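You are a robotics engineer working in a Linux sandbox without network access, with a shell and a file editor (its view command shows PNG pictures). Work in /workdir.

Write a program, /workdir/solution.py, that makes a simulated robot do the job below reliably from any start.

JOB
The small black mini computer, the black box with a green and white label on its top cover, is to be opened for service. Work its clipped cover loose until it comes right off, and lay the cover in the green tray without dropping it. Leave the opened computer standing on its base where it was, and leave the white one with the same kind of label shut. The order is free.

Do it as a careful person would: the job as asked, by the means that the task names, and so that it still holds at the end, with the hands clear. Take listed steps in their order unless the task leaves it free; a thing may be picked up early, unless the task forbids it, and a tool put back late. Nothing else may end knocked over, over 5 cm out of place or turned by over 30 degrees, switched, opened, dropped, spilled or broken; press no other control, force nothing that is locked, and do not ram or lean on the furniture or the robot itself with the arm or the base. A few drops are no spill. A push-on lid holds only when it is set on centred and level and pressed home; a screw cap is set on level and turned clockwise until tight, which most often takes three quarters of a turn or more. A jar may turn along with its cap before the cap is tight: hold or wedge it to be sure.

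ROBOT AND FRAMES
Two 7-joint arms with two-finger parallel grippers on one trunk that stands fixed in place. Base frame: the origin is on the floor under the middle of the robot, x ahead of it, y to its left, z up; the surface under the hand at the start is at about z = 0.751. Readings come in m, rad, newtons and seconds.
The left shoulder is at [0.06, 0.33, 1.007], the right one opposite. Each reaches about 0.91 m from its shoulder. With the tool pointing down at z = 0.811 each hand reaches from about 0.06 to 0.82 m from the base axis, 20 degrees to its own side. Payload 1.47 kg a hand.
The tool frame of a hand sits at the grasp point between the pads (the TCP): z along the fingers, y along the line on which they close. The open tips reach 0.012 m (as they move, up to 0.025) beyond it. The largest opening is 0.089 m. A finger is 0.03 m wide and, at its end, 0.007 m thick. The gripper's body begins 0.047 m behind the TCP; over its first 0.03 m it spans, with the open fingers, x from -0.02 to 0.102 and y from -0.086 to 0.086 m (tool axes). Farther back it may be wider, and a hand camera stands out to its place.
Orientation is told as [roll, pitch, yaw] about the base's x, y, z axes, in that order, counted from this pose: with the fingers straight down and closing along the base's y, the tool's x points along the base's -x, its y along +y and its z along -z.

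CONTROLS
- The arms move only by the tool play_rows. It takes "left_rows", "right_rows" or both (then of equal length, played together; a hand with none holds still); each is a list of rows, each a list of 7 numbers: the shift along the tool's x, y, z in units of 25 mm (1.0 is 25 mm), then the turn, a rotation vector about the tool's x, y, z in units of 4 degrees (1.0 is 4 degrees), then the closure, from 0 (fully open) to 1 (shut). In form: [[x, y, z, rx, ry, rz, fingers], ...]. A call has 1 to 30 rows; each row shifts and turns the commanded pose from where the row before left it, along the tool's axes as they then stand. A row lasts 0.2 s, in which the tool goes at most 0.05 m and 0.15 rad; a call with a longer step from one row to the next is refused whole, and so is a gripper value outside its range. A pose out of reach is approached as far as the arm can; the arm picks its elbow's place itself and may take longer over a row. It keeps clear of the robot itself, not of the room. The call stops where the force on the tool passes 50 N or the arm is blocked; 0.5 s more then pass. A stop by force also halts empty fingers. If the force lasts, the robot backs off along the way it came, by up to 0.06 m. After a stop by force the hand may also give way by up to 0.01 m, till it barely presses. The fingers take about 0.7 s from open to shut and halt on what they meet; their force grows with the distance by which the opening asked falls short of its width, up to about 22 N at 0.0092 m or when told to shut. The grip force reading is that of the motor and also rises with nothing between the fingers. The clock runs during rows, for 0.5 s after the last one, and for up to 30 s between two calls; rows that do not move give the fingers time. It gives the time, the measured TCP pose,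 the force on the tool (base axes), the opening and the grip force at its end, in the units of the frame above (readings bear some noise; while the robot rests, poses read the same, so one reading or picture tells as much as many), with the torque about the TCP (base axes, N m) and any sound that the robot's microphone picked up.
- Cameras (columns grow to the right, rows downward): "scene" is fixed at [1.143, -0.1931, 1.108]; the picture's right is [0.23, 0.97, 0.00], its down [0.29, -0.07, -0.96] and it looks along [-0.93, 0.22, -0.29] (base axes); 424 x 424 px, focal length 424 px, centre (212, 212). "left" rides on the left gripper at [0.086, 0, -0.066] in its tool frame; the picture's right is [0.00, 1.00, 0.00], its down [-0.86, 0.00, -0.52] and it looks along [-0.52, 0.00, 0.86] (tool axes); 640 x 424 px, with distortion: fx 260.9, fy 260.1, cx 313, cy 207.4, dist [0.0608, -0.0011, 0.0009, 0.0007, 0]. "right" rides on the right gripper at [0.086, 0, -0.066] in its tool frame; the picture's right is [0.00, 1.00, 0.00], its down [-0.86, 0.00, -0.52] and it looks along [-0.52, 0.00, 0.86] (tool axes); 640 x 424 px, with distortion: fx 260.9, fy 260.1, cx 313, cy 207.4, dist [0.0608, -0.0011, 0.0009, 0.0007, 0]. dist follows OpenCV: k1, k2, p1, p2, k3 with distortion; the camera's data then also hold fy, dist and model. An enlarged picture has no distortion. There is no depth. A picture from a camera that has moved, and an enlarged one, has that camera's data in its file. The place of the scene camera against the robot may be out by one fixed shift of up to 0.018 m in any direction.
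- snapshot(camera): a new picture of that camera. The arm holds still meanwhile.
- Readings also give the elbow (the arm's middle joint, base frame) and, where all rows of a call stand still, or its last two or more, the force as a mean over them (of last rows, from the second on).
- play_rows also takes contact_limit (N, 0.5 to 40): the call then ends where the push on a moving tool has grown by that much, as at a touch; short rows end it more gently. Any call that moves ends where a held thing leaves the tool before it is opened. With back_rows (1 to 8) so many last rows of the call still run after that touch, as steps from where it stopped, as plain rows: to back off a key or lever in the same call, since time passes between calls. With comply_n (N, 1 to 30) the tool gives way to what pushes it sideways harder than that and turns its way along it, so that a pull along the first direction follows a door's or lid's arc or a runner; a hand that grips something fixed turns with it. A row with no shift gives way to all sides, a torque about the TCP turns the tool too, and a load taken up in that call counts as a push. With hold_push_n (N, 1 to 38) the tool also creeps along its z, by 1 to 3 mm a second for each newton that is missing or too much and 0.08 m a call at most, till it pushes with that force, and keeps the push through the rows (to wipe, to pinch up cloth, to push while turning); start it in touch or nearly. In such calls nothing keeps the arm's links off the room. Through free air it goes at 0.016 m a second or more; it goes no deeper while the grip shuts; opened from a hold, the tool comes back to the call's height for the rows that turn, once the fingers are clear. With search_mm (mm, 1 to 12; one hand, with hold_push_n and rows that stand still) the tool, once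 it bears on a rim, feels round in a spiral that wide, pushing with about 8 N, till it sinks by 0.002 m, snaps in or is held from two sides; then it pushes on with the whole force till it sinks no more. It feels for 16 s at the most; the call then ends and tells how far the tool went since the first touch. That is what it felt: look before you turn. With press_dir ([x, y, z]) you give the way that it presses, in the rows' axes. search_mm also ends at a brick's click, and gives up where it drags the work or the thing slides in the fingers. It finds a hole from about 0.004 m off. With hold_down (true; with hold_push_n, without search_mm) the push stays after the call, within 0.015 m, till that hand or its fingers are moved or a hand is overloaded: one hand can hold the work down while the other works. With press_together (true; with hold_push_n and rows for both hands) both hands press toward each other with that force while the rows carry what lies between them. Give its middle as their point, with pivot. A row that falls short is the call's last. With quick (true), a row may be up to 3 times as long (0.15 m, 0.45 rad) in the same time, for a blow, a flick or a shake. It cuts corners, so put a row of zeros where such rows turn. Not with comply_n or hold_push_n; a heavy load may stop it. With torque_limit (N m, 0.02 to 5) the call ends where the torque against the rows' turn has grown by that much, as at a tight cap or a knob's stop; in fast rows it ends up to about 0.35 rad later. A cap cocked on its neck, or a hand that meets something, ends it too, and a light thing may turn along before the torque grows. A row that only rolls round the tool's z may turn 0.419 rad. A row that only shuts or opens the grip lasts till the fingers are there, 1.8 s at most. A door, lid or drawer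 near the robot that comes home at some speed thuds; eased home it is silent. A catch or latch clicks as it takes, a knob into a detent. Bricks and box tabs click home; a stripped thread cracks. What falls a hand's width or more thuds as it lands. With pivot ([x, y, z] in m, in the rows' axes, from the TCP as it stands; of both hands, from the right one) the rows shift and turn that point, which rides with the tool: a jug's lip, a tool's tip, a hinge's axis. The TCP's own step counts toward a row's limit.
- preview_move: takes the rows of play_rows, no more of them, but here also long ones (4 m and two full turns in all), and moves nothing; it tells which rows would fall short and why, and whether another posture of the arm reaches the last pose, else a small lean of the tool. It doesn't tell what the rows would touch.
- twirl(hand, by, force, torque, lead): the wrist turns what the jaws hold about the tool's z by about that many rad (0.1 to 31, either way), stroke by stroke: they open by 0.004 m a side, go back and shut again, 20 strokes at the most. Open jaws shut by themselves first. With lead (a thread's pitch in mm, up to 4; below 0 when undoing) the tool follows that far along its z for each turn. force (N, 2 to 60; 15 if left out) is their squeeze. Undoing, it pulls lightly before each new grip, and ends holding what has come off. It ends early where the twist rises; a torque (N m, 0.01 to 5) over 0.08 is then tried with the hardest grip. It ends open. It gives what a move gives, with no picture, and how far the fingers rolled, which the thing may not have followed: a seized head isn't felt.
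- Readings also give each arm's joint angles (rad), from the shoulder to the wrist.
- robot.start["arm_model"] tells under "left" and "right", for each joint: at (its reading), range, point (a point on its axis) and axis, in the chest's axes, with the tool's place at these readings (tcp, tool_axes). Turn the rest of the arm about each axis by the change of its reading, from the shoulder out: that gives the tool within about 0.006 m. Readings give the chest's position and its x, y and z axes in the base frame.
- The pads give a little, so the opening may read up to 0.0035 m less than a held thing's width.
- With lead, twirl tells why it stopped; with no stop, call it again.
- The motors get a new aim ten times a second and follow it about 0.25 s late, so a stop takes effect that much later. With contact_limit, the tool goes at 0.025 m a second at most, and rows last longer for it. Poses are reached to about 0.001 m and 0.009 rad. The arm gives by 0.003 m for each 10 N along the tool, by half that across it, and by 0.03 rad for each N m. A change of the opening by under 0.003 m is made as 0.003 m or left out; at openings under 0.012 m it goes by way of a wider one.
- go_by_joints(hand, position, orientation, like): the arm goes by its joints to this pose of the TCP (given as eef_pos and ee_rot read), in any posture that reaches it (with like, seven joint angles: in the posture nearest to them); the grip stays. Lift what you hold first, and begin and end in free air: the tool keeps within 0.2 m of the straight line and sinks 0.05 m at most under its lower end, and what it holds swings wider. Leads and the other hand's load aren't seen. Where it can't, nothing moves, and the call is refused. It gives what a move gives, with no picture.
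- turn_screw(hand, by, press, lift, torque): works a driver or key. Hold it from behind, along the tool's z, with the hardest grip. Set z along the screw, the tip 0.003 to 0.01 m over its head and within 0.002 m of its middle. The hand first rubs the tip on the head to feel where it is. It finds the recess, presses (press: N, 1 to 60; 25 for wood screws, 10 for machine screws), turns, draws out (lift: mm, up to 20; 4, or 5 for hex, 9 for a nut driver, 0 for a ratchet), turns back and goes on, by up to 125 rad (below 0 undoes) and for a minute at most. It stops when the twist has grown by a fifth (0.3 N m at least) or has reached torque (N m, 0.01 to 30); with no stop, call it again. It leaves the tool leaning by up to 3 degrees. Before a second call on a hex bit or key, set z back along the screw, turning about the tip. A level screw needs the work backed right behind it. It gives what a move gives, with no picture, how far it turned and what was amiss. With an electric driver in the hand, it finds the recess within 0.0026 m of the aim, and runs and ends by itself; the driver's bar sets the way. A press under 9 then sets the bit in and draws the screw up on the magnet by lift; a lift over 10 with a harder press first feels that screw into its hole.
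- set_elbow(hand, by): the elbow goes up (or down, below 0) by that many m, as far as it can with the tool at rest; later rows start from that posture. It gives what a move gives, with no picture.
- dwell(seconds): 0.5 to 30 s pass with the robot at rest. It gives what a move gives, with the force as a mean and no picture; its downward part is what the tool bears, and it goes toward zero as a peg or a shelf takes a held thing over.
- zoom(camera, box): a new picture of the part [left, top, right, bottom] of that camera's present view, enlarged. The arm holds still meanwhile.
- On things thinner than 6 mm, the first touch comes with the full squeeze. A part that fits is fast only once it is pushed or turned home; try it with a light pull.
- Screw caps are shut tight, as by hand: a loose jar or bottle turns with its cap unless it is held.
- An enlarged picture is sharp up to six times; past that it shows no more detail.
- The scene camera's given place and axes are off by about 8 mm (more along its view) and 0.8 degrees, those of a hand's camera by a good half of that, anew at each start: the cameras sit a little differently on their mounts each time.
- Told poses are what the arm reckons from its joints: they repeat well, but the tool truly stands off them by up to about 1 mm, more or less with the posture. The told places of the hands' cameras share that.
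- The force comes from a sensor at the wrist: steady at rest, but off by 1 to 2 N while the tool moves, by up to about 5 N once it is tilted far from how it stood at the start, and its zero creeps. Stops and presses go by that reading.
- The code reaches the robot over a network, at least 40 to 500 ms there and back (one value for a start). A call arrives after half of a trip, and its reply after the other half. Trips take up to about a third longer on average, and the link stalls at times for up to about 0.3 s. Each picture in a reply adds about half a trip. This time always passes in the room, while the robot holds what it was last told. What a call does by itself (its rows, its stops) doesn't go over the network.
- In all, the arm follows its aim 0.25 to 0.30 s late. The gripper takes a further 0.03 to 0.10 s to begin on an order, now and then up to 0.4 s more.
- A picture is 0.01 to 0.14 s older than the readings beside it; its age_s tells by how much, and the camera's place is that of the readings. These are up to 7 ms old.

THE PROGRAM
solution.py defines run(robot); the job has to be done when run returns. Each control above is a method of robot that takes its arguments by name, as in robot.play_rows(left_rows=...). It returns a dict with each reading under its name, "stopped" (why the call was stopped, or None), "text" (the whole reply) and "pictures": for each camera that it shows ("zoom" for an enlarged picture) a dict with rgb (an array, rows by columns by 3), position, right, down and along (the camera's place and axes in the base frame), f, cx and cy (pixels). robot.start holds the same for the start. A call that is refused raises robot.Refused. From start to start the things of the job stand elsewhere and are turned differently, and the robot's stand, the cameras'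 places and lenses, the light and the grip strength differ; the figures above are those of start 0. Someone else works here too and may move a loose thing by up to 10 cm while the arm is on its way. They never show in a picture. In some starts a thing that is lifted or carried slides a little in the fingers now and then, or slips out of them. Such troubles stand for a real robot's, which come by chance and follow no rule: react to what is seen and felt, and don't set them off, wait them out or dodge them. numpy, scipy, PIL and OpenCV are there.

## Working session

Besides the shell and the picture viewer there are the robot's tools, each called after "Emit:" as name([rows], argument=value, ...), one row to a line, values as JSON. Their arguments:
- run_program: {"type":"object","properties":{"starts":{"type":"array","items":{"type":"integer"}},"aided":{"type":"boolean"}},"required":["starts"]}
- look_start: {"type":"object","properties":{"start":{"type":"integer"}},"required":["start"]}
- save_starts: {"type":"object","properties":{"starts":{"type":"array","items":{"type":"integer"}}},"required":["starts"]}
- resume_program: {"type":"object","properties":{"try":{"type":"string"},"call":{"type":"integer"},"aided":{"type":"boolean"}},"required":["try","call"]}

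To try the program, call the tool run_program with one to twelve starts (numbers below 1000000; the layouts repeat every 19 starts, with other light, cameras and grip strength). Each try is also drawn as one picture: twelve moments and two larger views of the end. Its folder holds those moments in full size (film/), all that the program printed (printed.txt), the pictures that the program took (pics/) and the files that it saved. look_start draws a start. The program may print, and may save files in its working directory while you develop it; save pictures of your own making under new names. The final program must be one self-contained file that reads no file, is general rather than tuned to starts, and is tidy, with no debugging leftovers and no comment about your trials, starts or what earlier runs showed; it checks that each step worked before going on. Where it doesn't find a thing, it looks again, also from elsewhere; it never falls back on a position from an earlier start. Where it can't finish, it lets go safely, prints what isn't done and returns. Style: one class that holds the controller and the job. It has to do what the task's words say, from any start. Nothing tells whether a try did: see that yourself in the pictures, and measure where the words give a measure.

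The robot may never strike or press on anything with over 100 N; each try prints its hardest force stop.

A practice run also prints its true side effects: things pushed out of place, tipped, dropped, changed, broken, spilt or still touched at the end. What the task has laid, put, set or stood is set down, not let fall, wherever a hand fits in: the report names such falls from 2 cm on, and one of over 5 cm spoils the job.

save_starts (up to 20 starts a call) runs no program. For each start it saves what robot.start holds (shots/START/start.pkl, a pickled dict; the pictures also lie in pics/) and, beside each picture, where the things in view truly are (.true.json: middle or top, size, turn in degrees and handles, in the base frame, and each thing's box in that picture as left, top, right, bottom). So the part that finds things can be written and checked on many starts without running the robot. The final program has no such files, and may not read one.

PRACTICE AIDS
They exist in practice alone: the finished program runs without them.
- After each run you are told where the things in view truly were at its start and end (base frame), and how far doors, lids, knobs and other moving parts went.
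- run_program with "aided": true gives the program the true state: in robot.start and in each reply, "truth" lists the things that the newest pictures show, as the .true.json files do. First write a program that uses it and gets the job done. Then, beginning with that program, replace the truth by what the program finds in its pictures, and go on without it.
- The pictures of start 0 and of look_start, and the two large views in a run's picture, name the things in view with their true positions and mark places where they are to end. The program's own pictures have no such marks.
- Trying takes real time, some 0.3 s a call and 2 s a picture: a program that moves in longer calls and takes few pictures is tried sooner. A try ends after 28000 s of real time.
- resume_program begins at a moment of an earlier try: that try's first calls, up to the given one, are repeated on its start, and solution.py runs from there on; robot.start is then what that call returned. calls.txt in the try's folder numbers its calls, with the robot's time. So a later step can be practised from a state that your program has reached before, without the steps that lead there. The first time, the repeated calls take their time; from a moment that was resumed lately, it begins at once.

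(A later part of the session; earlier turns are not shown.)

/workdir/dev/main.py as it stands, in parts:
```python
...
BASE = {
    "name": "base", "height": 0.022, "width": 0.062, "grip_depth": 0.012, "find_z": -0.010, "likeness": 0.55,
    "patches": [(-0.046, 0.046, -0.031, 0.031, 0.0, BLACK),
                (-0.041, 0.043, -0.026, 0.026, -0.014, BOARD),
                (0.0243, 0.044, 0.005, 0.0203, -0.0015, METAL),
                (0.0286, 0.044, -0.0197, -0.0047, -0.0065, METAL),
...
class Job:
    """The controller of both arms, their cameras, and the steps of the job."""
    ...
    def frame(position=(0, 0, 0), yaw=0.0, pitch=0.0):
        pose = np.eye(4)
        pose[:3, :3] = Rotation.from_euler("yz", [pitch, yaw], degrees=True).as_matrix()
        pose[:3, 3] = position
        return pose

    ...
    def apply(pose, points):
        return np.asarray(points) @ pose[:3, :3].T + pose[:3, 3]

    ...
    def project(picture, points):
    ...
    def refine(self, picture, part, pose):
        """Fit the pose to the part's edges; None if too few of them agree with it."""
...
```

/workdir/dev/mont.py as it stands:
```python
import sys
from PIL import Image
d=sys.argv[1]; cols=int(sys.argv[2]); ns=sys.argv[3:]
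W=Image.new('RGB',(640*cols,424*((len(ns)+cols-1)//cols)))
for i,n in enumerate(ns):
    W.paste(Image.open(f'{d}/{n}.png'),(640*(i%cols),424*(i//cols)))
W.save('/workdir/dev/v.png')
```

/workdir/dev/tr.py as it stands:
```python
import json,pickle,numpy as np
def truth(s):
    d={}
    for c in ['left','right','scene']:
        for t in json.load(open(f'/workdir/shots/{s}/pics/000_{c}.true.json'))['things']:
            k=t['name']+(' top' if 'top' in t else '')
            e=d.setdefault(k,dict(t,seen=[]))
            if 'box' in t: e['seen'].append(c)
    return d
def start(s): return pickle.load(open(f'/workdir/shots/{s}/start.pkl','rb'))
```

Emit:
run_program(starts=[101,102,103,104,105,106,107,108])

```text
start 101: the program ran to its end; ended at 154 s after 74 calls; force stops 0; side effects: none; picture: runs/013_start101/film.png
truly, at the start (base frame, m): black mini computer middle [0.632, 0.12, 0.762], turned 0.0 degrees; black computer lid middle [0.632, 0.12, 0.774], turned 0.0 degrees; green dice tray top [0.472, -0.229, 0.753], turned 19.0 degrees; water can cap middle [0.472, 0.351, 0.926], turned 21.0 degrees; water can middle [0.472, 0.351, 0.841], turned 21.0 degrees; green dice tray middle [0.472, -0.229, 0.765], turned -71.0 degrees; bare miner board fan middle [0.593, 0.213, 0.779], turned to 0.0 degrees (shut 0.0, open 360.0); blued backup plate middle [0.544, 0.216, 0.753], turned 8.0 degrees; square blank backup plate middle [0.542, 0.256, 0.753], turned 8.0 degrees; small heat-tinted plate middle [0.527, 0.176, 0.753], turned -30.0 degrees; bare miner board middle [0.614, 0.213, 0.769], turned 13.0 degrees; bench dust brush middle [0.615, -0.25, 0.766], turned 90.0 degrees; white chip card middle [0.588, 0.302, 0.751],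 turned 9.0 degrees; green stick miner middle [0.554, 0.111, 0.759], turned 0.0 degrees; black server memory card middle [0.59, 0.12, 0.755], turned -90.0 degrees; cased miner fan middle [0.689, 0.256, 0.784], turned to 0.0 degrees (shut 0.0, open 360.0)
truly, at the end (base frame, m): black mini computer middle [0.632, 0.121, 0.762], turned 0.0 degrees; black computer lid middle [0.465, -0.228, 0.757], turned -55.0 degrees; green dice tray top [0.472, -0.23, 0.753], turned 19.0 degrees; node power button middle [0.654, -0.042, 0.771], slid to -0.0 (shut 0.0, open 0.001); spare backup plate middle [0.686, -0.161, 0.755], turned 4.0 degrees; white computer lid middle [0.58, 0.027, 0.774], turned 3.0 degrees; grey node computer middle [0.713, 0.008, 0.772], turned -2.0 degrees; white mini computer middle [0.58, 0.027, 0.762], turned 3.0 degrees; grey plate tray middle [0.71, -0.185, 0.757], turned 0.0 degrees; spare backup plate middle [0.686, -0.209, 0.755], turned 0.0 degrees; bench dust brush middle [0.615, -0.25, 0.766], turned 90.0 degrees; black server memory card middle [0.589, 0.121, 0.755], turned -90.0 degrees; spare backup plate middle [0.734, -0.209, 0.755], turned 2.0 degrees; bare miner board fan middle [0.593, 0.213, 0.779], turned to 0.0 degrees (shut 0.0, open 360.0); green stick miner middle [0.554, 0.111, 0.759], turned 0.0 degrees; bare miner board middle [0.614, 0.213, 0.769], turned 13.0 degrees
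truly, parts that move: bare miner board fan turns from 0 (shut) to 360 (open) degrees: 0 at the start, 0 to 0 on the way, 0 at the end; cased miner fan turns from 0 (shut) to 360 (open) degrees: 0 at the start, 0 to 0 on the way, 0 at the end; node power button slides from 0 (shut) to 1 (open) mm: -0 at the start, -0 to -0 on the way, -0 at the end; miner board reset button slides from 0 (shut) to 0 (open) mm: -0 at the start, -0 to -0 on the way, -0 at the end; miner board page button slides from 0 (shut) to 0 (open) mm: -0 at the start, -0 to -0 on the way, -0 at the end
Done: the cover lies in the tray and the opened computer stands in its place.

start 102: the program ran to its end; ended at 442 s after 285 calls; force stops 0; side effects: black computer was pushed out of place; black computer is still touched; black computer/cap is still touched; picture: runs/013_start102/film.png
truly, at the start (base frame, m): black mini computer middle [0.682, 0.17, 0.762], turned 0.0 degrees; black computer lid middle [0.682, 0.17, 0.774], turned 0.0 degrees; green dice tray top [0.536, -0.21, 0.753], turned 96.0 degrees; water can cap middle [0.522, 0.401, 0.926], turned 21.0 degrees; green dice tray middle [0.536, -0.21, 0.765], turned 6.0 degrees; water can middle [0.522, 0.401, 0.841], turned 21.0 degrees; small heat-tinted plate middle [0.577, 0.226, 0.753], turned -30.0 degrees; blued backup plate middle [0.594, 0.266, 0.753], turned 8.0 degrees; green stick miner middle [0.604, 0.161, 0.759], turned 0.0 degrees; bench dust brush middle [0.665, -0.2, 0.766], turned 90.0 degrees; square blank backup plate middle [0.592, 0.306, 0.753], turned 8.0 degrees; bare miner board fan middle [0.643, 0.263, 0.779], turned to 0.0 degrees (shut 0.0, open 360.0); white computer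 lid middle [0.63, 0.077, 0.774], turned 3.0 degrees; bare miner board middle [0.664, 0.264, 0.769], turned 13.0 degrees; white mini computer middle [0.63, 0.077, 0.762], turned 3.0 degrees; white chip card middle [0.638, 0.352, 0.751], turned 9.0 degrees
truly, at the end (base frame, m): black mini computer middle [0.761, -0.339, 0.864], turned 28.0 degrees; black computer lid middle [0.541, -0.245, 0.883], turned -51.0 degrees; green dice tray top [0.536, -0.21, 0.753], turned 96.0 degrees; black server memory card middle [0.723, -0.359, 0.857], turned -62.0 degrees; spare washer middle [0.729, -0.266, 0.754], turned 0.0 degrees; spare washer middle [0.76, -0.266, 0.754], turned 17.0 degrees; yellow washer tray middle [0.76, -0.25, 0.757], turned 0.0 degrees; green dice tray middle [0.536, -0.21, 0.765], turned 6.0 degrees; spare washer middle [0.729, -0.234, 0.754], turned 51.0 degrees; spare washer middle [0.76, -0.234, 0.754], turned 68.0 degrees; spare washer middle [0.791, -0.234, 0.754], turned 85.0 degrees; bench dust brush middle [0.665, -0.2, 0.766], turned 90.0 degrees; spare backup plate middle [0.736, -0.159, 0.755], turned 0.0 degrees; automatic centre punch middle [0.867, -0.195, 0.758], turned 0.0 degrees; spare backup plate middle [0.784, -0.159, 0.755], turned 2.0 degrees; grey plate tray middle [0.76, -0.135, 0.757], turned 0.0 degrees
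truly, parts that move: bare miner board fan turns from 0 (shut) to 360 (open) degrees: 0 at the start, 0 to 0 on the way, 0 at the end; cased miner fan turns from 0 (shut) to 360 (open) degrees: 0 at the start, 0 to 0 on the way, 0 at the end; miner board reset button slides from 0 (shut) to 0 (open) mm: -0 at the start, -0 to -0 on the way, -0 at the end; miner board page button slides from 0 (shut) to 0 (open) mm: -0 at the start, -0 to -0 on the way, -0 at the end
Trouble with 'lay the cover in the tray': the tray is not seen from close by
Trouble with 'lay the cover in the tray': the tray is not seen from close by
Trouble with 'lay the cover in the tray': the tray is not seen from close by
Trouble with 'lay the cover in the tray': the tray is not seen from close by
Trouble with 'lay the cover in the tray': the tray is not seen from close by
Trouble with 'lay the cover in the tray': the tray is not seen from close by
Trouble with 'lay the cover in the tray': the tray is not seen from close by
Trouble with 'lay the cover in the tray': the tray is not seen from close by
Not done: lay the cover in the tray; set the computer back; clear the hands

start 103: the program ran to its end; ended at 138 s after 74 calls; force stops 0; side effects: none; picture: runs/013_start103/film.png
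truly, at the start (base frame, m): black mini computer middle [0.632, 0.22, 0.762], turned 0.0 degrees; black computer lid middle [0.632, 0.22, 0.774], turned 0.0 degrees; green dice tray top [0.499, -0.178, 0.753], turned 176.0 degrees; water can cap middle [0.472, 0.451, 0.926], turned 21.0 degrees; water can middle [0.472, 0.451, 0.841], turned 21.0 degrees; square blank backup plate middle [0.542, 0.356, 0.753], turned 8.0 degrees; blued backup plate middle [0.544, 0.316, 0.753], turned 8.0 degrees; bare miner board fan middle [0.593, 0.313, 0.779], turned to 0.0 degrees (shut 0.0, open 360.0); small heat-tinted plate middle [0.527, 0.276, 0.753], turned -30.0 degrees; bare miner board middle [0.614, 0.313, 0.769], turned 13.0 degrees; white chip card middle [0.588, 0.402, 0.751], turned 9.0 degrees; green dice tray middle [0.499, -0.178, 0.765], turned 86.0 degrees; green stick miner middle [0.554, 0.211, 0.759], turned 0.0 degrees; black server memory card middle [0.59, 0.22, 0.755], turned -90.0 degrees; cased miner fan middle [0.689, 0.356, 0.784], turned to 0.0 degrees (shut 0.0, open 360.0); stamped washer middle [0.606, 0.476, 0.752], turned 20.0 degrees
truly, at the end (base frame, m): black mini computer middle [0.631, 0.221, 0.762], turned 0.0 degrees; node power button middle [0.654, 0.058, 0.771], slid to -0.0 (shut 0.0, open 0.001); spare backup plate middle [0.686, -0.061, 0.755], turned 4.0 degrees; grey plate tray middle [0.71, -0.085, 0.757], turned 0.0 degrees; grey node computer middle [0.713, 0.108, 0.772], turned -2.0 degrees; spare backup plate middle [0.686, -0.109, 0.755], turned 0.0 degrees; white computer lid middle [0.58, 0.127, 0.774], turned 3.0 degrees; spare backup plate middle [0.734, -0.109, 0.755], turned 2.0 degrees; white mini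 computer middle [0.58, 0.127, 0.762], turned 3.0 degrees; bench dust brush middle [0.615, -0.15, 0.766], turned 90.0 degrees; bare miner board fan middle [0.593, 0.313, 0.779], turned to 0.0 degrees (shut 0.0, open 360.0); green stick miner middle [0.554, 0.211, 0.759], turned 0.0 degrees; bare miner board middle [0.614, 0.313, 0.769], turned 13.0 degrees; steel punching block middle [0.82, -0.07, 0.761], turned 0.0 degrees; spare washer middle [0.679, -0.184, 0.754], turned 51.0 degrees; cased miner fan middle [0.689, 0.356, 0.784], turned to 0.0 degrees (shut 0.0, open 360.0)
truly, parts that move: bare miner board fan turns from 0 (shut) to 360 (open) degrees: 0 at the start, 0 to 0 on the way, 0 at the end; cased miner fan turns from 0 (shut) to 360 (open) degrees: 0 at the start, 0 to 0 on the way, 0 at the end; miner board reset button slides from 0 (shut) to 0 (open) mm: -0 at the start, -0 to -0 on the way, -0 at the end; miner board page button slides from 0 (shut) to 0 (open) mm: -0 at the start, -0 to -0 on the way, -0 at the end; node power button slides from 0 (shut) to 1 (open) mm: -0 at the start, -0 to -0 on the way, -0 at the end
Done: the cover lies in the tray and the opened computer stands in its place.

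start 104: the program ran to its end; ended at 129 s after 74 calls; force stops 0; side effects: none; picture: runs/013_start104/film.png
truly, at the start (base frame, m): black mini computer middle [0.632, 0.12, 0.762], turned 0.0 degrees; black computer lid middle [0.632, 0.12, 0.774], turned 0.0 degrees; green dice tray top [0.477, -0.24, 0.753], turned 121.0 degrees; water can cap middle [0.472, 0.351, 0.926], turned 21.0 degrees; water can middle [0.472, 0.351, 0.841], turned 21.0 degrees; bare miner board fan middle [0.593, 0.213, 0.779], turned to 0.0 degrees (shut 0.0, open 360.0); blued backup plate middle [0.544, 0.216, 0.753], turned 8.0 degrees; square blank backup plate middle [0.542, 0.256, 0.753], turned 8.0 degrees; small heat-tinted plate middle [0.527, 0.176, 0.753], turned -30.0 degrees; bare miner board middle [0.614, 0.213, 0.769], turned 13.0 degrees; white chip card middle [0.588, 0.302, 0.751], turned 9.0 degrees; green stick miner middle [0.554, 0.111, 0.759], turned 0.0 degrees; black server memory card middle [0.59, 0.12, 0.755], turned -90.0 degrees; cased miner fan middle [0.689, 0.256, 0.784], turned to 0.0 degrees (shut 0.0, open 360.0); green dice tray middle [0.477, -0.24, 0.765], turned 31.0 degrees; stamped washer middle [0.606, 0.376, 0.752], turned 20.0 degrees
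truly, at the end (base frame, m): black mini computer middle [0.631, 0.12, 0.762], turned 0.0 degrees; black computer lid middle [0.476, -0.239, 0.757], turned -54.0 degrees; green dice tray top [0.477, -0.24, 0.753], turned 121.0 degrees; node power button middle [0.654, -0.042, 0.771], slid to -0.0 (shut 0.0, open 0.001); spare backup plate middle [0.686, -0.161, 0.755], turned 4.0 degrees; white computer lid middle [0.58, 0.027, 0.774], turned 3.0 degrees; grey node computer middle [0.713, 0.008, 0.772], turned -2.0 degrees; white mini computer middle [0.58, 0.027, 0.762], turned 3.0 degrees; grey plate tray middle [0.71, -0.185, 0.757], turned 0.0 degrees; spare backup plate middle [0.686, -0.209, 0.755], turned 0.0 degrees; bench dust brush middle [0.615, -0.25, 0.766], turned 90.0 degrees; bare miner board fan middle [0.593, 0.213, 0.779], turned to 0.0 degrees (shut 0.0, open 360.0); black server memory card middle [0.588, 0.12, 0.755], turned -90.0 degrees; spare backup plate middle [0.734, -0.209, 0.755], turned 2.0 degrees; green stick miner middle [0.554, 0.111, 0.759], turned 0.0 degrees; bare miner board middle [0.614, 0.213, 0.769], turned 13.0 degrees
truly, parts that move: bare miner board fan turns from 0 (shut) to 360 (open) degrees: 0 at the start, 0 to 0 on the way, 0 at the end; cased miner fan turns from 0 (shut) to 360 (open) degrees: 0 at the start, 0 to 0 on the way, 0 at the end; miner board reset button slides from 0 (shut) to 0 (open) mm: -0 at the start, -0 to -0 on the way, -0 at the end; miner board page button slides from 0 (shut) to 0 (open) mm: -0 at the start, -0 to -0 on the way, -0 at the end; node power button slides from 0 (shut) to 1 (open) mm: -0 at the start, -0 to -0 on the way, -0 at the end
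Done: the cover lies in the tray and the opened computer stands in its place.

start 105: the program ran to its end; ended at 141 s after 74 calls; force stops 0; side effects: none; picture: runs/013_start105/film.png
truly, at the start (base frame, m): black mini computer middle [0.632, 0.17, 0.762], turned 0.0 degrees; black computer lid middle [0.632, 0.17, 0.774], turned 0.0 degrees; green dice tray top [0.473, -0.191, 0.753], turned 25.0 degrees; water can cap middle [0.472, 0.401, 0.926], turned 21.0 degrees; bench dust brush middle [0.615, -0.2, 0.766], turned 90.0 degrees; water can middle [0.472, 0.401, 0.841], turned 21.0 degrees; spare washer middle [0.679, -0.266, 0.754], turned 0.0 degrees; spare washer middle [0.679, -0.234, 0.754], turned 51.0 degrees; yellow washer tray middle [0.71, -0.25, 0.757], turned 0.0 degrees; spare washer middle [0.71, -0.266, 0.754], turned 17.0 degrees; spare washer middle [0.71, -0.234, 0.754], turned 68.0 degrees; green dice tray middle [0.473, -0.191, 0.765], turned -65.0 degrees; spare backup plate middle [0.686, -0.159, 0.755], turned 0.0 degrees; spare washer middle [0.741, -0.266, 0.754], turned 34.0 degrees; spare washer middle [0.741, -0.234, 0.754], turned 85.0 degrees; small heat-tinted plate middle [0.527, 0.226, 0.753], turned -30.0 degrees
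truly, at the end (base frame, m): black mini computer middle [0.631, 0.171, 0.762], turned -1.0 degrees; black computer lid middle [0.471, -0.189, 0.757], turned -51.0 degrees; green dice tray top [0.473, -0.191, 0.753], turned 25.0 degrees; node power button middle [0.654, 0.008, 0.771], slid to -0.0 (shut 0.0, open 0.001); spare backup plate middle [0.686, -0.111, 0.755], turned 4.0 degrees; grey node computer middle [0.713, 0.058, 0.772], turned -2.0 degrees; grey plate tray middle [0.71, -0.135, 0.757], turned 0.0 degrees; white computer lid middle [0.58, 0.077, 0.774], turned 3.0 degrees; spare backup plate middle [0.686, -0.159, 0.755], turned 0.0 degrees; white mini computer middle [0.58, 0.077, 0.762], turned 3.0 degrees; bench dust brush middle [0.615, -0.2, 0.766], turned 90.0 degrees; spare backup plate middle [0.734, -0.159, 0.755], turned 2.0 degrees; bare miner board fan middle [0.593, 0.263, 0.779], turned to 0.0 degrees (shut 0.0, open 360.0); green stick miner middle [0.554, 0.161, 0.759], turned 0.0 degrees; bare miner board middle [0.614, 0.263, 0.769], turned 13.0 degrees; cased miner fan middle [0.689, 0.306, 0.784], turned to 0.0 degrees (shut 0.0, open 360.0)
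truly, parts that move: bare miner board fan turns from 0 (shut) to 360 (open) degrees: 0 at the start, 0 to 0 on the way, 0 at the end; cased miner fan turns from 0 (shut) to 360 (open) degrees: 0 at the start, 0 to 0 on the way, 0 at the end; node power button slides from 0 (shut) to 1 (open) mm: -0 at the start, -0 to -0 on the way, -0 at the end; miner board reset button slides from 0 (shut) to 0 (open) mm: -0 at the start, -0 to -0 on the way, -0 at the end; miner board page button slides from 0 (shut) to 0 (open) mm: -0 at the start, -0 to -0 on the way, -0 at the end
Done: the cover lies in the tray and the opened computer stands in its place.

start 106: the program ran to its end; ended at 163 s after 74 calls; force stops 0; side effects: none; picture: runs/013_start106/film.png
truly, at the start (base frame, m): black mini computer middle [0.633, 0.219, 0.762], turned 0.0 degrees; black computer lid middle [0.633, 0.219, 0.774], turned 0.0 degrees; green dice tray top [0.491, -0.136, 0.753], turned 4.0 degrees; water can cap middle [0.473, 0.451, 0.926], turned 21.0 degrees; water can middle [0.473, 0.451, 0.841], turned 21.0 degrees; small heat-tinted plate middle [0.527, 0.276, 0.753], turned -30.0 degrees; blued backup plate middle [0.544, 0.315, 0.753], turned 8.0 degrees; green dice tray middle [0.491, -0.136, 0.765], turned -86.0 degrees; square blank backup plate middle [0.542, 0.356, 0.753], turned 8.0 degrees; bare miner board fan middle [0.593, 0.313, 0.779], turned to 0.0 degrees (shut 0.0, open 360.0); green stick miner middle [0.554, 0.211, 0.759], turned 0.0 degrees; bare miner board middle [0.614, 0.313, 0.769], turned 13.0 degrees; white chip card middle [0.588, 0.402, 0.751], turned 9.0 degrees; white computer lid middle [0.58, 0.127, 0.774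], turned 3.0 degrees; bench dust brush middle [0.615, -0.15, 0.766], turned 90.0 degrees; white mini computer middle [0.58, 0.127, 0.762], turned 3.0 degrees
truly, at the end (base frame, m): black mini computer middle [0.63, 0.22, 0.762], turned 0.0 degrees; black computer lid middle [0.488, -0.134, 0.757], turned -47.0 degrees; green dice tray top [0.491, -0.136, 0.753], turned 4.0 degrees; node power button middle [0.654, 0.058, 0.771], slid to -0.0 (shut 0.0, open 0.001); spare backup plate middle [0.686, -0.061, 0.755], turned 4.0 degrees; grey plate tray middle [0.71, -0.085, 0.757], turned 0.0 degrees; grey node computer middle [0.713, 0.107, 0.772], turned -2.0 degrees; spare backup plate middle [0.686, -0.109, 0.755], turned 0.0 degrees; white computer lid middle [0.58, 0.127, 0.774], turned 3.0 degrees; spare backup plate middle [0.734, -0.109, 0.755], turned 2.0 degrees; white mini computer middle [0.58, 0.127, 0.762], turned 3.0 degrees; bench dust brush middle [0.615, -0.15, 0.766], turned 90.0 degrees; bare miner board fan middle [0.593, 0.313, 0.779], turned to 0.0 degrees (shut 0.0, open 360.0); green stick miner middle [0.554, 0.211, 0.759], turned 0.0 degrees; bare miner board middle [0.614, 0.313, 0.769], turned 13.0 degrees; steel punching block middle [0.82, -0.07, 0.761], turned 0.0 degrees
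truly, parts that move: bare miner board fan turns from 0 (shut) to 360 (open) degrees: 0 at the start, 0 to 0 on the way, 0 at the end; cased miner fan turns from 0 (shut) to 360 (open) degrees: 0 at the start, 0 to 0 on the way, 0 at the end; miner board reset button slides from 0 (shut) to 0 (open) mm: -0 at the start, -0 to -0 on the way, -0 at the end; miner board page button slides from 0 (shut) to 0 (open) mm: -0 at the start, -0 to -0 on the way, -0 at the end; node power button slides from 0 (shut) to 1 (open) mm: -0 at the start, -0 to -0 on the way, -0 at the end
Done: the cover lies in the tray and the opened computer stands in its place.

start 107: the program ran to its end; ended at 126 s after 74 calls; force stops 0; side effects: none; picture: runs/013_start107/film.png
truly, at the start (base frame, m): black mini computer middle [0.582, 0.12, 0.762], turned 0.0 degrees; black computer lid middle [0.582, 0.12, 0.774], turned 0.0 degrees; green dice tray top [0.428, -0.223, 0.753], turned -138.0 degrees; water can cap middle [0.422, 0.351, 0.926], turned 21.0 degrees; cased miner fan middle [0.639, 0.256, 0.784], turned to 0.0 degrees (shut 0.0, open 360.0); bare miner board fan middle [0.543, 0.213, 0.779], turned to 0.0 degrees (shut 0.0, open 360.0); bare miner board middle [0.564, 0.213, 0.769], turned 13.0 degrees; cased miner middle [0.66, 0.262, 0.772], turned 15.0 degrees; water can middle [0.422, 0.351, 0.841], turned 21.0 degrees; white chip card middle [0.538, 0.302, 0.751], turned 9.0 degrees; square blank backup plate middle [0.492, 0.256, 0.753], turned 8.0 degrees; blued backup plate middle [0.494, 0.216, 0.753], turned 8.0 degrees; stamped washer middle [0.556, 0.376, 0.752], turned 20.0 degrees; blue signer board middle [0.618, 0.389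, 0.759], turned -1.0 degrees; grey signer memory card middle [0.589, 0.39, 0.755], turned -91.0 degrees; green dice tray middle [0.428, -0.223, 0.765], turned 132.0 degrees
truly, at the end (base frame, m): black mini computer middle [0.58, 0.121, 0.762], turned 0.0 degrees; black computer lid middle [0.428, -0.223, 0.757], turned -56.0 degrees; green dice tray top [0.428, -0.223, 0.753], turned -138.0 degrees; node power button middle [0.604, -0.042, 0.771], slid to -0.0 (shut 0.0, open 0.001); spare backup plate middle [0.636, -0.161, 0.755], turned 4.0 degrees; white computer lid middle [0.53, 0.027, 0.774], turned 3.0 degrees; grey node computer middle [0.663, 0.008, 0.772], turned -2.0 degrees; white mini computer middle [0.53, 0.027, 0.762], turned 3.0 degrees; grey plate tray middle [0.66, -0.185, 0.757], turned 0.0 degrees; spare backup plate middle [0.636, -0.209, 0.755], turned 0.0 degrees; bench dust brush middle [0.565, -0.25, 0.766], turned 90.0 degrees; bare miner board fan middle [0.543, 0.213, 0.779], turned to 0.0 degrees (shut 0.0, open 360.0); spare backup plate middle [0.684, -0.209, 0.755], turned 2.0 degrees; green stick miner middle [0.504, 0.111, 0.759], turned 0.0 degrees; bare miner board middle [0.564, 0.213, 0.769], turned 13.0 degrees; cased miner fan middle [0.639, 0.256, 0.784], turned to 0.0 degrees (shut 0.0, open 360.0)
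truly, parts that move: cased miner fan turns from 0 (shut) to 360 (open) degrees: 0 at the start, 0 to 0 on the way, 0 at the end; bare miner board fan turns from 0 (shut) to 360 (open) degrees: 0 at the start, 0 to 0 on the way, 0 at the end; miner board reset button slides from 0 (shut) to 0 (open) mm: -0 at the start, -0 to -0 on the way, -0 at the end; miner board page button slides from 0 (shut) to 0 (open) mm: -0 at the start, -0 to -0 on the way, -0 at the end; node power button slides from 0 (shut) to 1 (open) mm: -0 at the start, -0 to -0 on the way, -0 at the end
Done: the cover lies in the tray and the opened computer stands in its place.

start 108: the program ran to its end; ended at 122 s after 74 calls; force stops 0; side effects: none; picture: runs/013_start108/film.png
truly, at the start (base frame, m): black mini computer middle [0.682, 0.17, 0.762], turned 0.0 degrees; black computer lid middle [0.682, 0.17, 0.774], turned 0.0 degrees; green dice tray top [0.521, -0.159, 0.753], turned 164.0 degrees; water can cap middle [0.522, 0.401, 0.926], turned 21.0 degrees; water can middle [0.522, 0.401, 0.841], turned 21.0 degrees; small heat-tinted plate middle [0.577, 0.226, 0.753], turned -30.0 degrees; blued backup plate middle [0.594, 0.266, 0.753], turned 8.0 degrees; square blank backup plate middle [0.592, 0.306, 0.753], turned 8.0 degrees; bare miner board fan middle [0.643, 0.263, 0.779], turned to 0.0 degrees (shut 0.0, open 360.0); green dice tray middle [0.521, -0.159, 0.765], turned 74.0 degrees; bare miner board middle [0.664, 0.264, 0.769], turned 13.0 degrees; green stick miner middle [0.604, 0.161, 0.759], turned 0.0 degrees; white chip card middle [0.638, 0.352, 0.751], turned 9.0 degrees; white computer lid middle [0.63, 0.077, 0.774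], turned 3.0 degrees; white mini computer middle [0.63, 0.077, 0.762], turned 3.0 degrees; cased miner fan middle [0.739, 0.306, 0.784], turned to 0.0 degrees (shut 0.0, open 360.0)
truly, at the end (base frame, m): black mini computer middle [0.682, 0.171, 0.762], turned 0.0 degrees; black computer lid middle [0.52, -0.156, 0.757], turned -47.0 degrees; node power button middle [0.704, 0.009, 0.771], slid to -0.0 (shut 0.0, open 0.001); spare backup plate middle [0.736, -0.111, 0.755], turned 4.0 degrees; grey plate tray middle [0.76, -0.135, 0.757], turned 0.0 degrees; spare backup plate middle [0.736, -0.159, 0.755], turned 0.0 degrees; grey node computer middle [0.763, 0.058, 0.772], turned -2.0 degrees; white computer lid middle [0.63, 0.077, 0.774], turned 3.0 degrees; white mini computer middle [0.63, 0.077, 0.762], turned 3.0 degrees; bench dust brush middle [0.665, -0.2, 0.766], turned 90.0 degrees; bare miner board fan middle [0.643, 0.263, 0.779], turned to 0.0 degrees (shut 0.0, open 360.0); green stick miner middle [0.604, 0.161, 0.759], turned 0.0 degrees; bare miner board middle [0.664, 0.264, 0.769], turned 13.0 degrees; cased miner fan middle [0.739, 0.306, 0.784], turned to 0.0 degrees (shut 0.0, open 360.0); green dice tray middle [0.521, -0.159, 0.765], turned 74.0 degrees; steel punching block middle [0.87, -0.12, 0.761], turned 0.0 degrees
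truly, parts that move: bare miner board fan turns from 0 (shut) to 360 (open) degrees: 0 at the start, 0 to 0 on the way, 0 at the end; cased miner fan turns from 0 (shut) to 360 (open) degrees: 0 at the start, 0 to 0 on the way, 0 at the end; miner board reset button slides from 0 (shut) to 0 (open) mm: -0 at the start, -0 to -0 on the way, -0 at the end; miner board page button slides from 0 (shut) to 0 (open) mm: -0 at the start, -0 to -0 on the way, -0 at the end; node power button slides from 0 (shut) to 1 (open) mm: -0 at the start, -0 to -0 on the way, -0 at the end
Done: the cover lies in the tray and the opened computer stands in its place.
```

```bash
cd /workdir; grep -n -A22 "> lay_cover" runs/013_start102/log.txt | head -40 | cut -c1-200; python3 dev/mont.py runs/013_start102 2 look11 look12; for s in 101 103 104 105 106 107 108; do echo $s $(grep -E "= shift|locate_tray left" runs/013_start$s/log.txt | sed 's/.*->//' | tr '\n' ' ') $(grep -c "locate .*None" runs/013_start$s/log.txt) $(grep "locate cover" runs/013_start$s/log.txt | awk '{print $NF}' | tr '\n' ' ') "|" $(grep "locate base" runs/013_start$s/log.txt | awk '{print $NF}' | tr '\n' ' '); done
```

```text
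71:> lay_cover
72- > find_tray
73-  > make_way list3
74-   > swing_right 30.9662
75-    play right list26 t=77 <0.7388 -0.2941 0.8519 h109.6 t89.9> w 0.0636 0.0624 F [-1.7, 0.9, -0.8] 
76-   play left list18 t=82 <0.5445 -0.2081 0.8972 h-47.6 t10.1> w 0.0636 0.0624 F [-0.8, 0.1, 0.5] 
77-  look left 11
78-  locate_tray left [ 0.544 -0.207] 0.1200 -> None 
79-  > survey fn tray
80-   play left list17 t=86 <0.5010 0.2000 1.0611 h-16.7 t20.1> w 0.0636 0.0624 F [-0.5, 0.1, 0.5] 
81-   look left 12
82-   locate_tray left [0.55 0.2 ] 0.3000 -> [ 0.5334 -0.2387] 
83-  > make_way list3
84-   > swing_right 35.3204
85-    play right list3 t=87 <0.7401 -0.3453 0.8496 h-175.9 t90.0> w 0.0636 0.0624 F [-1.6, 1.0, -0.8] 
86-   play left list14 t=91 <0.5337 -0.2387 0.8965 h-50.4 t14.1> w 0.0636 0.0624 F [-0.4, 0.4, 0.2] 
87-  look left 13
88-  locate_tray left [ 0.5334 -0.2387] 0.1200 -> None 
89-  > survey fn tray
90-   play left list17 t=95 <0.4991 0.1998 1.0609 h-16.1 t19.6> w 0.0636 0.0624 F [-0.1, 0.1, 0.8] 
91-   look left 14
92-   locate_tray left [0.55 0.2 ] 0.3000 -> [ 0.535 -0.241] 
93-  > make_way list3
--
121:> lay_cover
122- > find_tray
123-  > survey fn tray
124-   play left list18 t=123 <0.5015 0.1997 1.0608 h-16.7 t19.9> w 0.0641 0.0624 F [-0.2, 0.1, 0.3] 
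125-   look left 20
126-   locate_tray left [0.55 0.2 ] 0.3000 -> [ 0.535  -0.2395] 
127-  > make_way list3
128-   > swing_right 35.3627
129-    play right list2 t=124 <0.7398 -0.3458 0.8507 h-142.5 t90.0> w 0.0641 0.0624 F [-1.6, 0.9, -0.7] 
130-   play left list14 t=128 <0.5350 -0.2394 0.8962 h-50.1 t13.8> w 0.0641 0.0624 F [-0.3, 0.4, 0.3] 
131-  look left 21
132-  locate_tray left [ 0.535  -0.2395] 0.1200 -> None 
133-  > survey fn tray
134-   play left list18 t=132 <0.5007 0.2001 1.0595 h-16.5 t20.4> w 0.0641 0.0624 F [-0.4, -0.1, 0.5] 
135-   look left 22
136-   locate_tray left [0.55 0.2 ] 0.3000 -> [ 0.535  -0.2395] 
101 None = shift [-0.0039 0.0004 0.0087] desk 0.7499 [ 0.466 -0.228] 0 0.91 0.81 0.91 0.91 0.91 0.85 0.85 0.82 0.86 0.79 0.90 | 0.62 0.53 0.54 0.58 0.68
103 None = shift [-0.0031 0.0036 -0.0001] desk 0.7504 [ 0.496 -0.177] 0 0.91 0.84 0.86 0.90 0.91 0.83 0.83 0.80 0.68 0.70 0.86 | 0.65 0.50 0.51 0.59 0.66
104 None = shift [-0.0024 0.0027 0.0052] desk 0.7494 [ 0.4765 -0.237 ] 0 0.90 0.80 0.85 0.91 0.91 0.81 0.83 0.79 0.83 0.81 0.85 | 0.63 0.52 0.53 0.59 0.67
105 None = shift [-0.0014 0.0019 0.0046] desk 0.7512 [ 0.4705 -0.189 ] 0 0.90 0.76 0.88 0.89 0.89 0.82 0.81 0.80 0.83 0.80 0.90 | 0.59 0.51 0.52 0.60 0.67
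106 [ 0.4915 -0.123 ] = shift [0.0007 0.0029 0.0025] desk 0.7501 [ 0.4885 -0.135 ] 0 0.89 0.78 0.87 0.89 0.89 0.82 0.79 0.76 0.79 0.76 0.82 | 0.59 0.49 0.49 0.59 0.66
107 None = shift [ 0.0029 -0.0029 -0.0006] desk 0.7510 [ 0.429 -0.221] 0 0.91 0.81 0.87 0.90 0.90 0.83 0.79 0.77 0.76 0.71 0.89 | 0.61 0.49 0.50 0.58 0.67
108 None = shift [-0.0044 0.0014 0.0009] desk 0.7503 [ 0.52 -0.156] 0 0.90 0.76 0.88 0.90 0.91 0.80 0.80 0.77 0.81 0.81 0.86 | 0.60 0.52 0.53 0.60 0.69
```

View /workdir/dev/v.png

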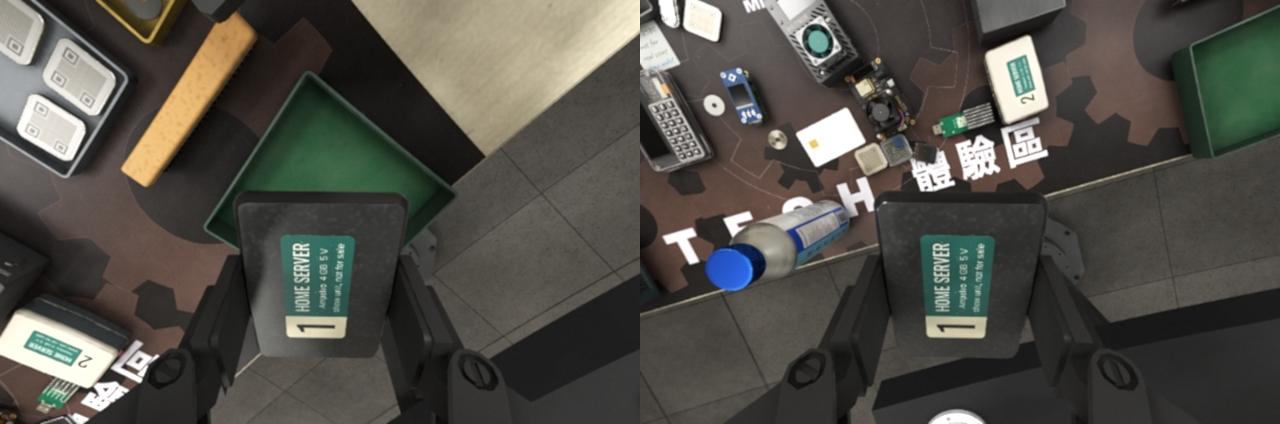

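```bash
cd /workdir; sed -n 34,44p runs/013_start101/calls.txt; grep -B4 -A1 heard runs/013_start101/log.txt | cut -c1-150; grep -B4 -A1 heard runs/013_start106/log.txt | cut -c1-150; sed -n 36,42p runs/013_start106/calls.txt
cat > dev/x1.py <<'E'
import numpy as np
def run(robot):
    def rep(tag,r):
        print(tag,'FL',r['left_force'],'TL',r['left_wrist_torque'],'FR',r['right_force'],'L',r['left_eef_pos'],'R',r['right_eef_pos'],'w',r['right_grip_width'],'pop' if 'pop' in r['text'] else '',r['stopped'])
    rep('0',robot.dwell(seconds=0.5))
    for w in (0.071,0.068,0.065):
        rep(w,robot.play_rows(right_rows=[[0]*6+[1-w/0.089]]*3))
    rep('full',robot.play_rows(right_rows=[[0]*6+[0.5]]*6,comply_n=1))
    rep('1',robot.dwell(seconds=0.5))
E
cp dev/x1.py solution.py
```

```text
34 71.7 s play_rows
35 73.0 s play_rows
36 77.0 s play_rows
37 78.7 s play_rows
38 82.1 s play_rows
39 82.5 s snapshot
40 84.1 s play_rows
41 90.2 s play_rows
42 90.7 s preview_move
43 95.4 s play_rows
44 95.8 s snapshot
  = grasp <0.0006 0.0000 0.0094 h0.0 t0.1>
  play left list1 t=72 <0.6313 0.1208 0.8863 h63.3 t0.2> w 0.0636 0.0888 F [-0.3, -0.2, -1.0] 
  play right list2 t=73 <0.6017 0.0617 0.8504 h166.2 t90.0> w 0.0636 0.0888 F [-1.2, 2.5, -2.6] 
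  play right list15 t=77 <0.6221 0.1014 0.8498 h-175.3 t90.0> w 0.0636 0.0888 F [-1.1, 2.5, -2.5] 
  play right list2 t=79 <0.6225 0.1018 0.8500 h-172.3 t90.0> w 0.0636 0.0624 F [-1.9, 3.5, -2.2]  heard: pop
 play left list12 t=82 <0.6317 0.1203 0.9085 h63.7 t0.1> w 0.0636 0.0624 F [-0.2, -0.2, -0.3] 
  = grasp <-0.0008 0.0000 0.0107 h0.0 t0.4>
  play left list1 t=78 <0.6336 0.2201 0.8878 h69.0 t0.6> w 0.0639 0.0887 F [0.3, 0.5, -1.0] 
  play right list2 t=80 <0.6079 0.1582 0.8496 h-87.6 t89.8> w 0.0639 0.0887 F [-0.1, 0.3, -0.4] 
  play right list15 t=84 <0.6247 0.1994 0.8496 h132.0 t89.9> w 0.0639 0.0887 F [0.0, 1.1, -0.6] 
  play right list2 t=86 <0.6251 0.1990 0.8494 h119.8 t89.8> w 0.0639 0.0624 F [1.0, 0.1, -0.6]  heard: pop
 play left list12 t=89 <0.6334 0.2205 0.9102 h69.1 t0.6> w 0.0639 0.0624 F [0.0, 0.2, -0.3] 
36 83.8 s play_rows
37 85.8 s play_rows
38 89.3 s play_rows
39 89.8 s snapshot
40 91.6 s play_rows
41 97.5 s play_rows
42 98.1 s preview_move
```

Emit:
resume_program(try="runs/013_start101", call=36)

```text
start 101: the program ran to its end; ended at 87 s after 6 calls; force stops 0; side effects: black computer is still touched; black computer/cap is still touched; picture: runs/014_start101/film.png
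truly, at the start (base frame, m): black mini computer middle [0.632, 0.12, 0.762], turned 0.0 degrees; black computer lid middle [0.632, 0.12, 0.774], turned 0.0 degrees; green dice tray top [0.472, -0.229, 0.753], turned 19.0 degrees; water can cap middle [0.472, 0.351, 0.926], turned 21.0 degrees; water can middle [0.472, 0.351, 0.841], turned 21.0 degrees; green dice tray middle [0.472, -0.229, 0.765], turned -71.0 degrees; bare miner board fan middle [0.593, 0.213, 0.779], turned to 0.0 degrees (shut 0.0, open 360.0); blued backup plate middle [0.544, 0.216, 0.753], turned 8.0 degrees; square blank backup plate middle [0.542, 0.256, 0.753], turned 8.0 degrees; small heat-tinted plate middle [0.527, 0.176, 0.753], turned -30.0 degrees; bare miner board middle [0.614, 0.213, 0.769], turned 13.0 degrees; bench dust brush middle [0.615, -0.25, 0.766], turned 90.0 degrees; white chip card middle [0.588, 0.302, 0.751], turned 9.0 degrees; green stick miner middle [0.554, 0.111, 0.759], turned 0.0 degrees; black server memory card middle [0.59, 0.12, 0.755], turned -90.0 degrees; cased miner fan middle [0.689, 0.256, 0.784], turned to 0.0 degrees (shut 0.0, open 360.0)
truly, at the end (base frame, m): black mini computer middle [0.632, 0.121, 0.863], turned 63.0 degrees; black computer lid middle [0.632, 0.121, 0.875], turned 63.0 degrees; green dice tray top [0.472, -0.229, 0.753], turned 19.0 degrees; black server memory card middle [0.613, 0.083, 0.856], turned -27.0 degrees; white computer lid middle [0.58, 0.027, 0.774], turned 3.0 degrees; green stick miner middle [0.554, 0.111, 0.759], turned 0.0 degrees; white mini computer middle [0.58, 0.027, 0.762], turned 3.0 degrees; bare miner board fan middle [0.593, 0.213, 0.779], turned to 0.0 degrees (shut 0.0, open 360.0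); bare miner board middle [0.614, 0.213, 0.769], turned 13.0 degrees; red server memory card middle [0.538, 0.025, 0.755], turned -87.0 degrees; grey node computer middle [0.713, 0.008, 0.772], turned -2.0 degrees; small heat-tinted plate middle [0.527, 0.176, 0.753], turned -30.0 degrees; node power button middle [0.654, -0.042, 0.771], slid to -0.0 (shut 0.0, open 0.001); blued backup plate middle [0.544, 0.216, 0.753], turned 8.0 degrees; cased miner fan middle [0.689, 0.256, 0.784], turned to 0.0 degrees (shut 0.0, open 360.0); square blank backup plate middle [0.542, 0.256, 0.753], turned 8.0 degrees
truly, parts that move: bare miner board fan turns from 0 (shut) to 360 (open) degrees: 0 at the start, 0 to 0 on the way, 0 at the end; cased miner fan turns from 0 (shut) to 360 (open) degrees: 0 at the start, 0 to 0 on the way, 0 at the end; node power button slides from 0 (shut) to 1 (open) mm: -0 at the start, -0 to -0 on the way, -0 at the end
0 FL [-0.2, -0.2, -1.0] TL [0.04, -0.03, 0.0] FR [-1.1, 2.5, -2.5] L [0.6313, 0.1207, 0.8863] R [0.622, 0.1008, 0.85] w 0.0888  None
0.071 FL [-0.3, -0.3, -1.0] TL [0.04, -0.04, 0.0] FR [-1.1, 2.6, -2.4] L [0.6313, 0.1207, 0.8863] R [0.6227, 0.1009, 0.8502] w 0.0708  None
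0.068 FL [-0.2, -0.3, -1.0] TL [0.05, -0.02, -0.01] FR [-1.1, 2.6, -2.4] L [0.6313, 0.1207, 0.8863] R [0.6227, 0.1009, 0.8501] w 0.068  None
0.065 FL [-0.2, -0.3, -1.0] TL [0.05, -0.03, 0.0] FR [-1.1, 2.5, -2.5] L [0.6313, 0.1207, 0.8863] R [0.6227, 0.1009, 0.8501] w 0.0647  None
full FL [1.1, -0.2, -0.9] TL [0.02, -0.03, -0.01] FR [-2.2, 2.7, -2.3] L [0.6315, 0.1207, 0.8863] R [0.6217, 0.1011, 0.8499] w 0.0624  None
1 FL [1.0, -0.2, -0.8] TL [0.02, 0.01, 0.01] FR [-2.1, 2.6, -2.4] L [0.6315, 0.1207, 0.8863] R [0.6218, 0.1011, 0.8499] w 0.0624  None
```

```bash
cd /workdir; sed -i 's/for w in (0.071,0.068,0.065)/for w in (0.066,)/; s/\]\*6,comply_n=1))/]*2))/' dev/x1.py; cp dev/x1.py solution.py
```

```text
(no output)
```

Emit:
resume_program(try="runs/013_start106", call=36)

```text
start 106: the program ran to its end; ended at 91 s after 4 calls; force stops 0; side effects: black computer is still touched; black computer/cap is still touched; picture: runs/015_start106/film.png
truly, at the start (base frame, m): black mini computer middle [0.633, 0.219, 0.762], turned 0.0 degrees; black computer lid middle [0.633, 0.219, 0.774], turned 0.0 degrees; green dice tray top [0.491, -0.136, 0.753], turned 4.0 degrees; water can cap middle [0.473, 0.451, 0.926], turned 21.0 degrees; water can middle [0.473, 0.451, 0.841], turned 21.0 degrees; small heat-tinted plate middle [0.527, 0.276, 0.753], turned -30.0 degrees; blued backup plate middle [0.544, 0.315, 0.753], turned 8.0 degrees; green dice tray middle [0.491, -0.136, 0.765], turned -86.0 degrees; square blank backup plate middle [0.542, 0.356, 0.753], turned 8.0 degrees; bare miner board fan middle [0.593, 0.313, 0.779], turned to 0.0 degrees (shut 0.0, open 360.0); green stick miner middle [0.554, 0.211, 0.759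], turned 0.0 degrees; bare miner board middle [0.614, 0.313, 0.769], turned 13.0 degrees; white chip card middle [0.588, 0.402, 0.751], turned 9.0 degrees; white computer lid middle [0.58, 0.127, 0.774], turned 3.0 degrees; bench dust brush middle [0.615, -0.15, 0.766], turned 90.0 degrees; white mini computer middle [0.58, 0.127, 0.762], turned 3.0 degrees
truly, at the end (base frame, m): black mini computer middle [0.634, 0.22, 0.862], turned 69.0 degrees; black computer lid middle [0.634, 0.22, 0.874], turned 69.0 degrees; green dice tray top [0.491, -0.136, 0.753], turned 4.0 degrees; black server memory card middle [0.618, 0.18, 0.855], turned -21.0 degrees; white computer lid middle [0.58, 0.127, 0.774], turned 3.0 degrees; green stick miner middle [0.554, 0.211, 0.759], turned 0.0 degrees; white mini computer middle [0.58, 0.127, 0.762], turned 3.0 degrees; bare miner board fan middle [0.593, 0.313, 0.779], turned to 0.0 degrees (shut 0.0, open 360.0); bare miner board middle [0.614, 0.313, 0.769], turned 13.0 degrees; grey node computer middle [0.713, 0.107, 0.772], turned -2.0 degrees; small heat-tinted plate middle [0.527, 0.276, 0.753], turned -30.0 degrees; blued backup plate middle [0.544, 0.315, 0.753], turned 8.0 degrees; cased miner fan middle [0.689, 0.355, 0.784], turned to 0.0 degrees (shut 0.0, open 360.0); cased miner middle [0.71, 0.362, 0.772], turned 15.0 degrees; square blank backup plate middle [0.542, 0.356, 0.753], turned 8.0 degrees; white chip card middle [0.588, 0.402, 0.751], turned 9.0 degrees
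truly, parts that move: bare miner board fan turns from 0 (shut) to 360 (open) degrees: 0 at the start, 0 to 0 on the way, 0 at the end; cased miner fan turns from 0 (shut) to 360 (open) degrees: 0 at the start, 0 to 0 on the way, 0 at the end
0 FL [0.1, 0.2, -0.8] TL [-0.05, 0.02, 0.0] FR [-0.1, 0.9, -0.6] L [0.6335, 0.2202, 0.8877] R [0.6251, 0.1994, 0.8497] w 0.0887  None
0.066 FL [0.1, 0.2, -0.9] TL [-0.04, 0.02, 0.0] FR [0.0, 0.9, -0.5] L [0.6335, 0.2202, 0.8877] R [0.6251, 0.1995, 0.8497] w 0.066  None
full FL [-0.7, 1.0, -0.9] TL [-0.05, 0.01, 0.0] FR [0.6, 0.6, -0.6] L [0.6334, 0.2204, 0.8876] R [0.6253, 0.199, 0.8497] w 0.0624  None
1 FL [-0.7, 1.0, -0.7] TL [0.01, 0.04, 0.0] FR [0.8, 0.4, -0.6] L [0.6334, 0.2204, 0.8877] R [0.6252, 0.199, 0.8498] w 0.0624  None
```

```bash
cd /workdir; cat > dev/t4.py <<'E'
import sys,pickle,re,glob; sys.path.insert(0,'/workdir/dev')
from tr import *; import main as m; import numpy as np, cv2
class Rb: pass
r=Rb(); r.start=start(0); j=m.Job(r)
def looks(run,name):
    out=[]; L=open(run+'/log.txt').read().split('\n')
    for a,b in zip(L,L[1:]):
        if 'look left' in a and 'locate '+name in b:
            g=re.search(r'<(\S+) (\S+) (\S+) h(\S+) t',b).groups(); g=list(map(float,g))
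            out.append((int(a.split()[-1]),j.frame(g[:3],g[3])))
    return out
def load(run,n): return pickle.load(open(f'{run}/look{n:02d}.pkl','rb'))
if __name__=='__main__':
    tiles=[]
    for run in ['runs/012_start0','runs/013_start106','runs/013_start103']:
        for n,e in [looks(run,'base')[k] for k in (0,2,4)]:
            p=load(run,n)[0]; q=j.refine(p,m.BASE,e); ok=q is not None; q=q if ok else e
            c=j.project(p,q[:3,3]).astype(int); K=4
            im=cv2.resize(p['rgb'],None,fx=K,fy=K,interpolation=cv2.INTER_CUBIC); im=np.clip(im*1.3,0,255).astype(np.uint8)
            for x0,x1,y0,y1,z,col in m.BASE['patches']:
                px=(j.project(p,j.apply(q,[[x0,y0,z],[x1,y0,z],[x1,y1,z],[x0,y1,z]]))+0.5)*K-0.5
                cv2.polylines(im,[px.round().astype(np.int32)],True,(255,0,0) if ok else (0,0,255),1)
            t=cv2.getRectSubPix(im,(640,700),(float(c[0]*K),float(c[1]*K-10)))
            tiles.append(cv2.resize(t,(460,500),interpolation=cv2.INTER_AREA))
    cv2.imwrite('dev/v.png',np.vstack([np.hstack(tiles[i:i+3]) for i in range(0,9,3)])[:,:,::-1])
E
python3 dev/t4.py
```

```text
(no output)
```

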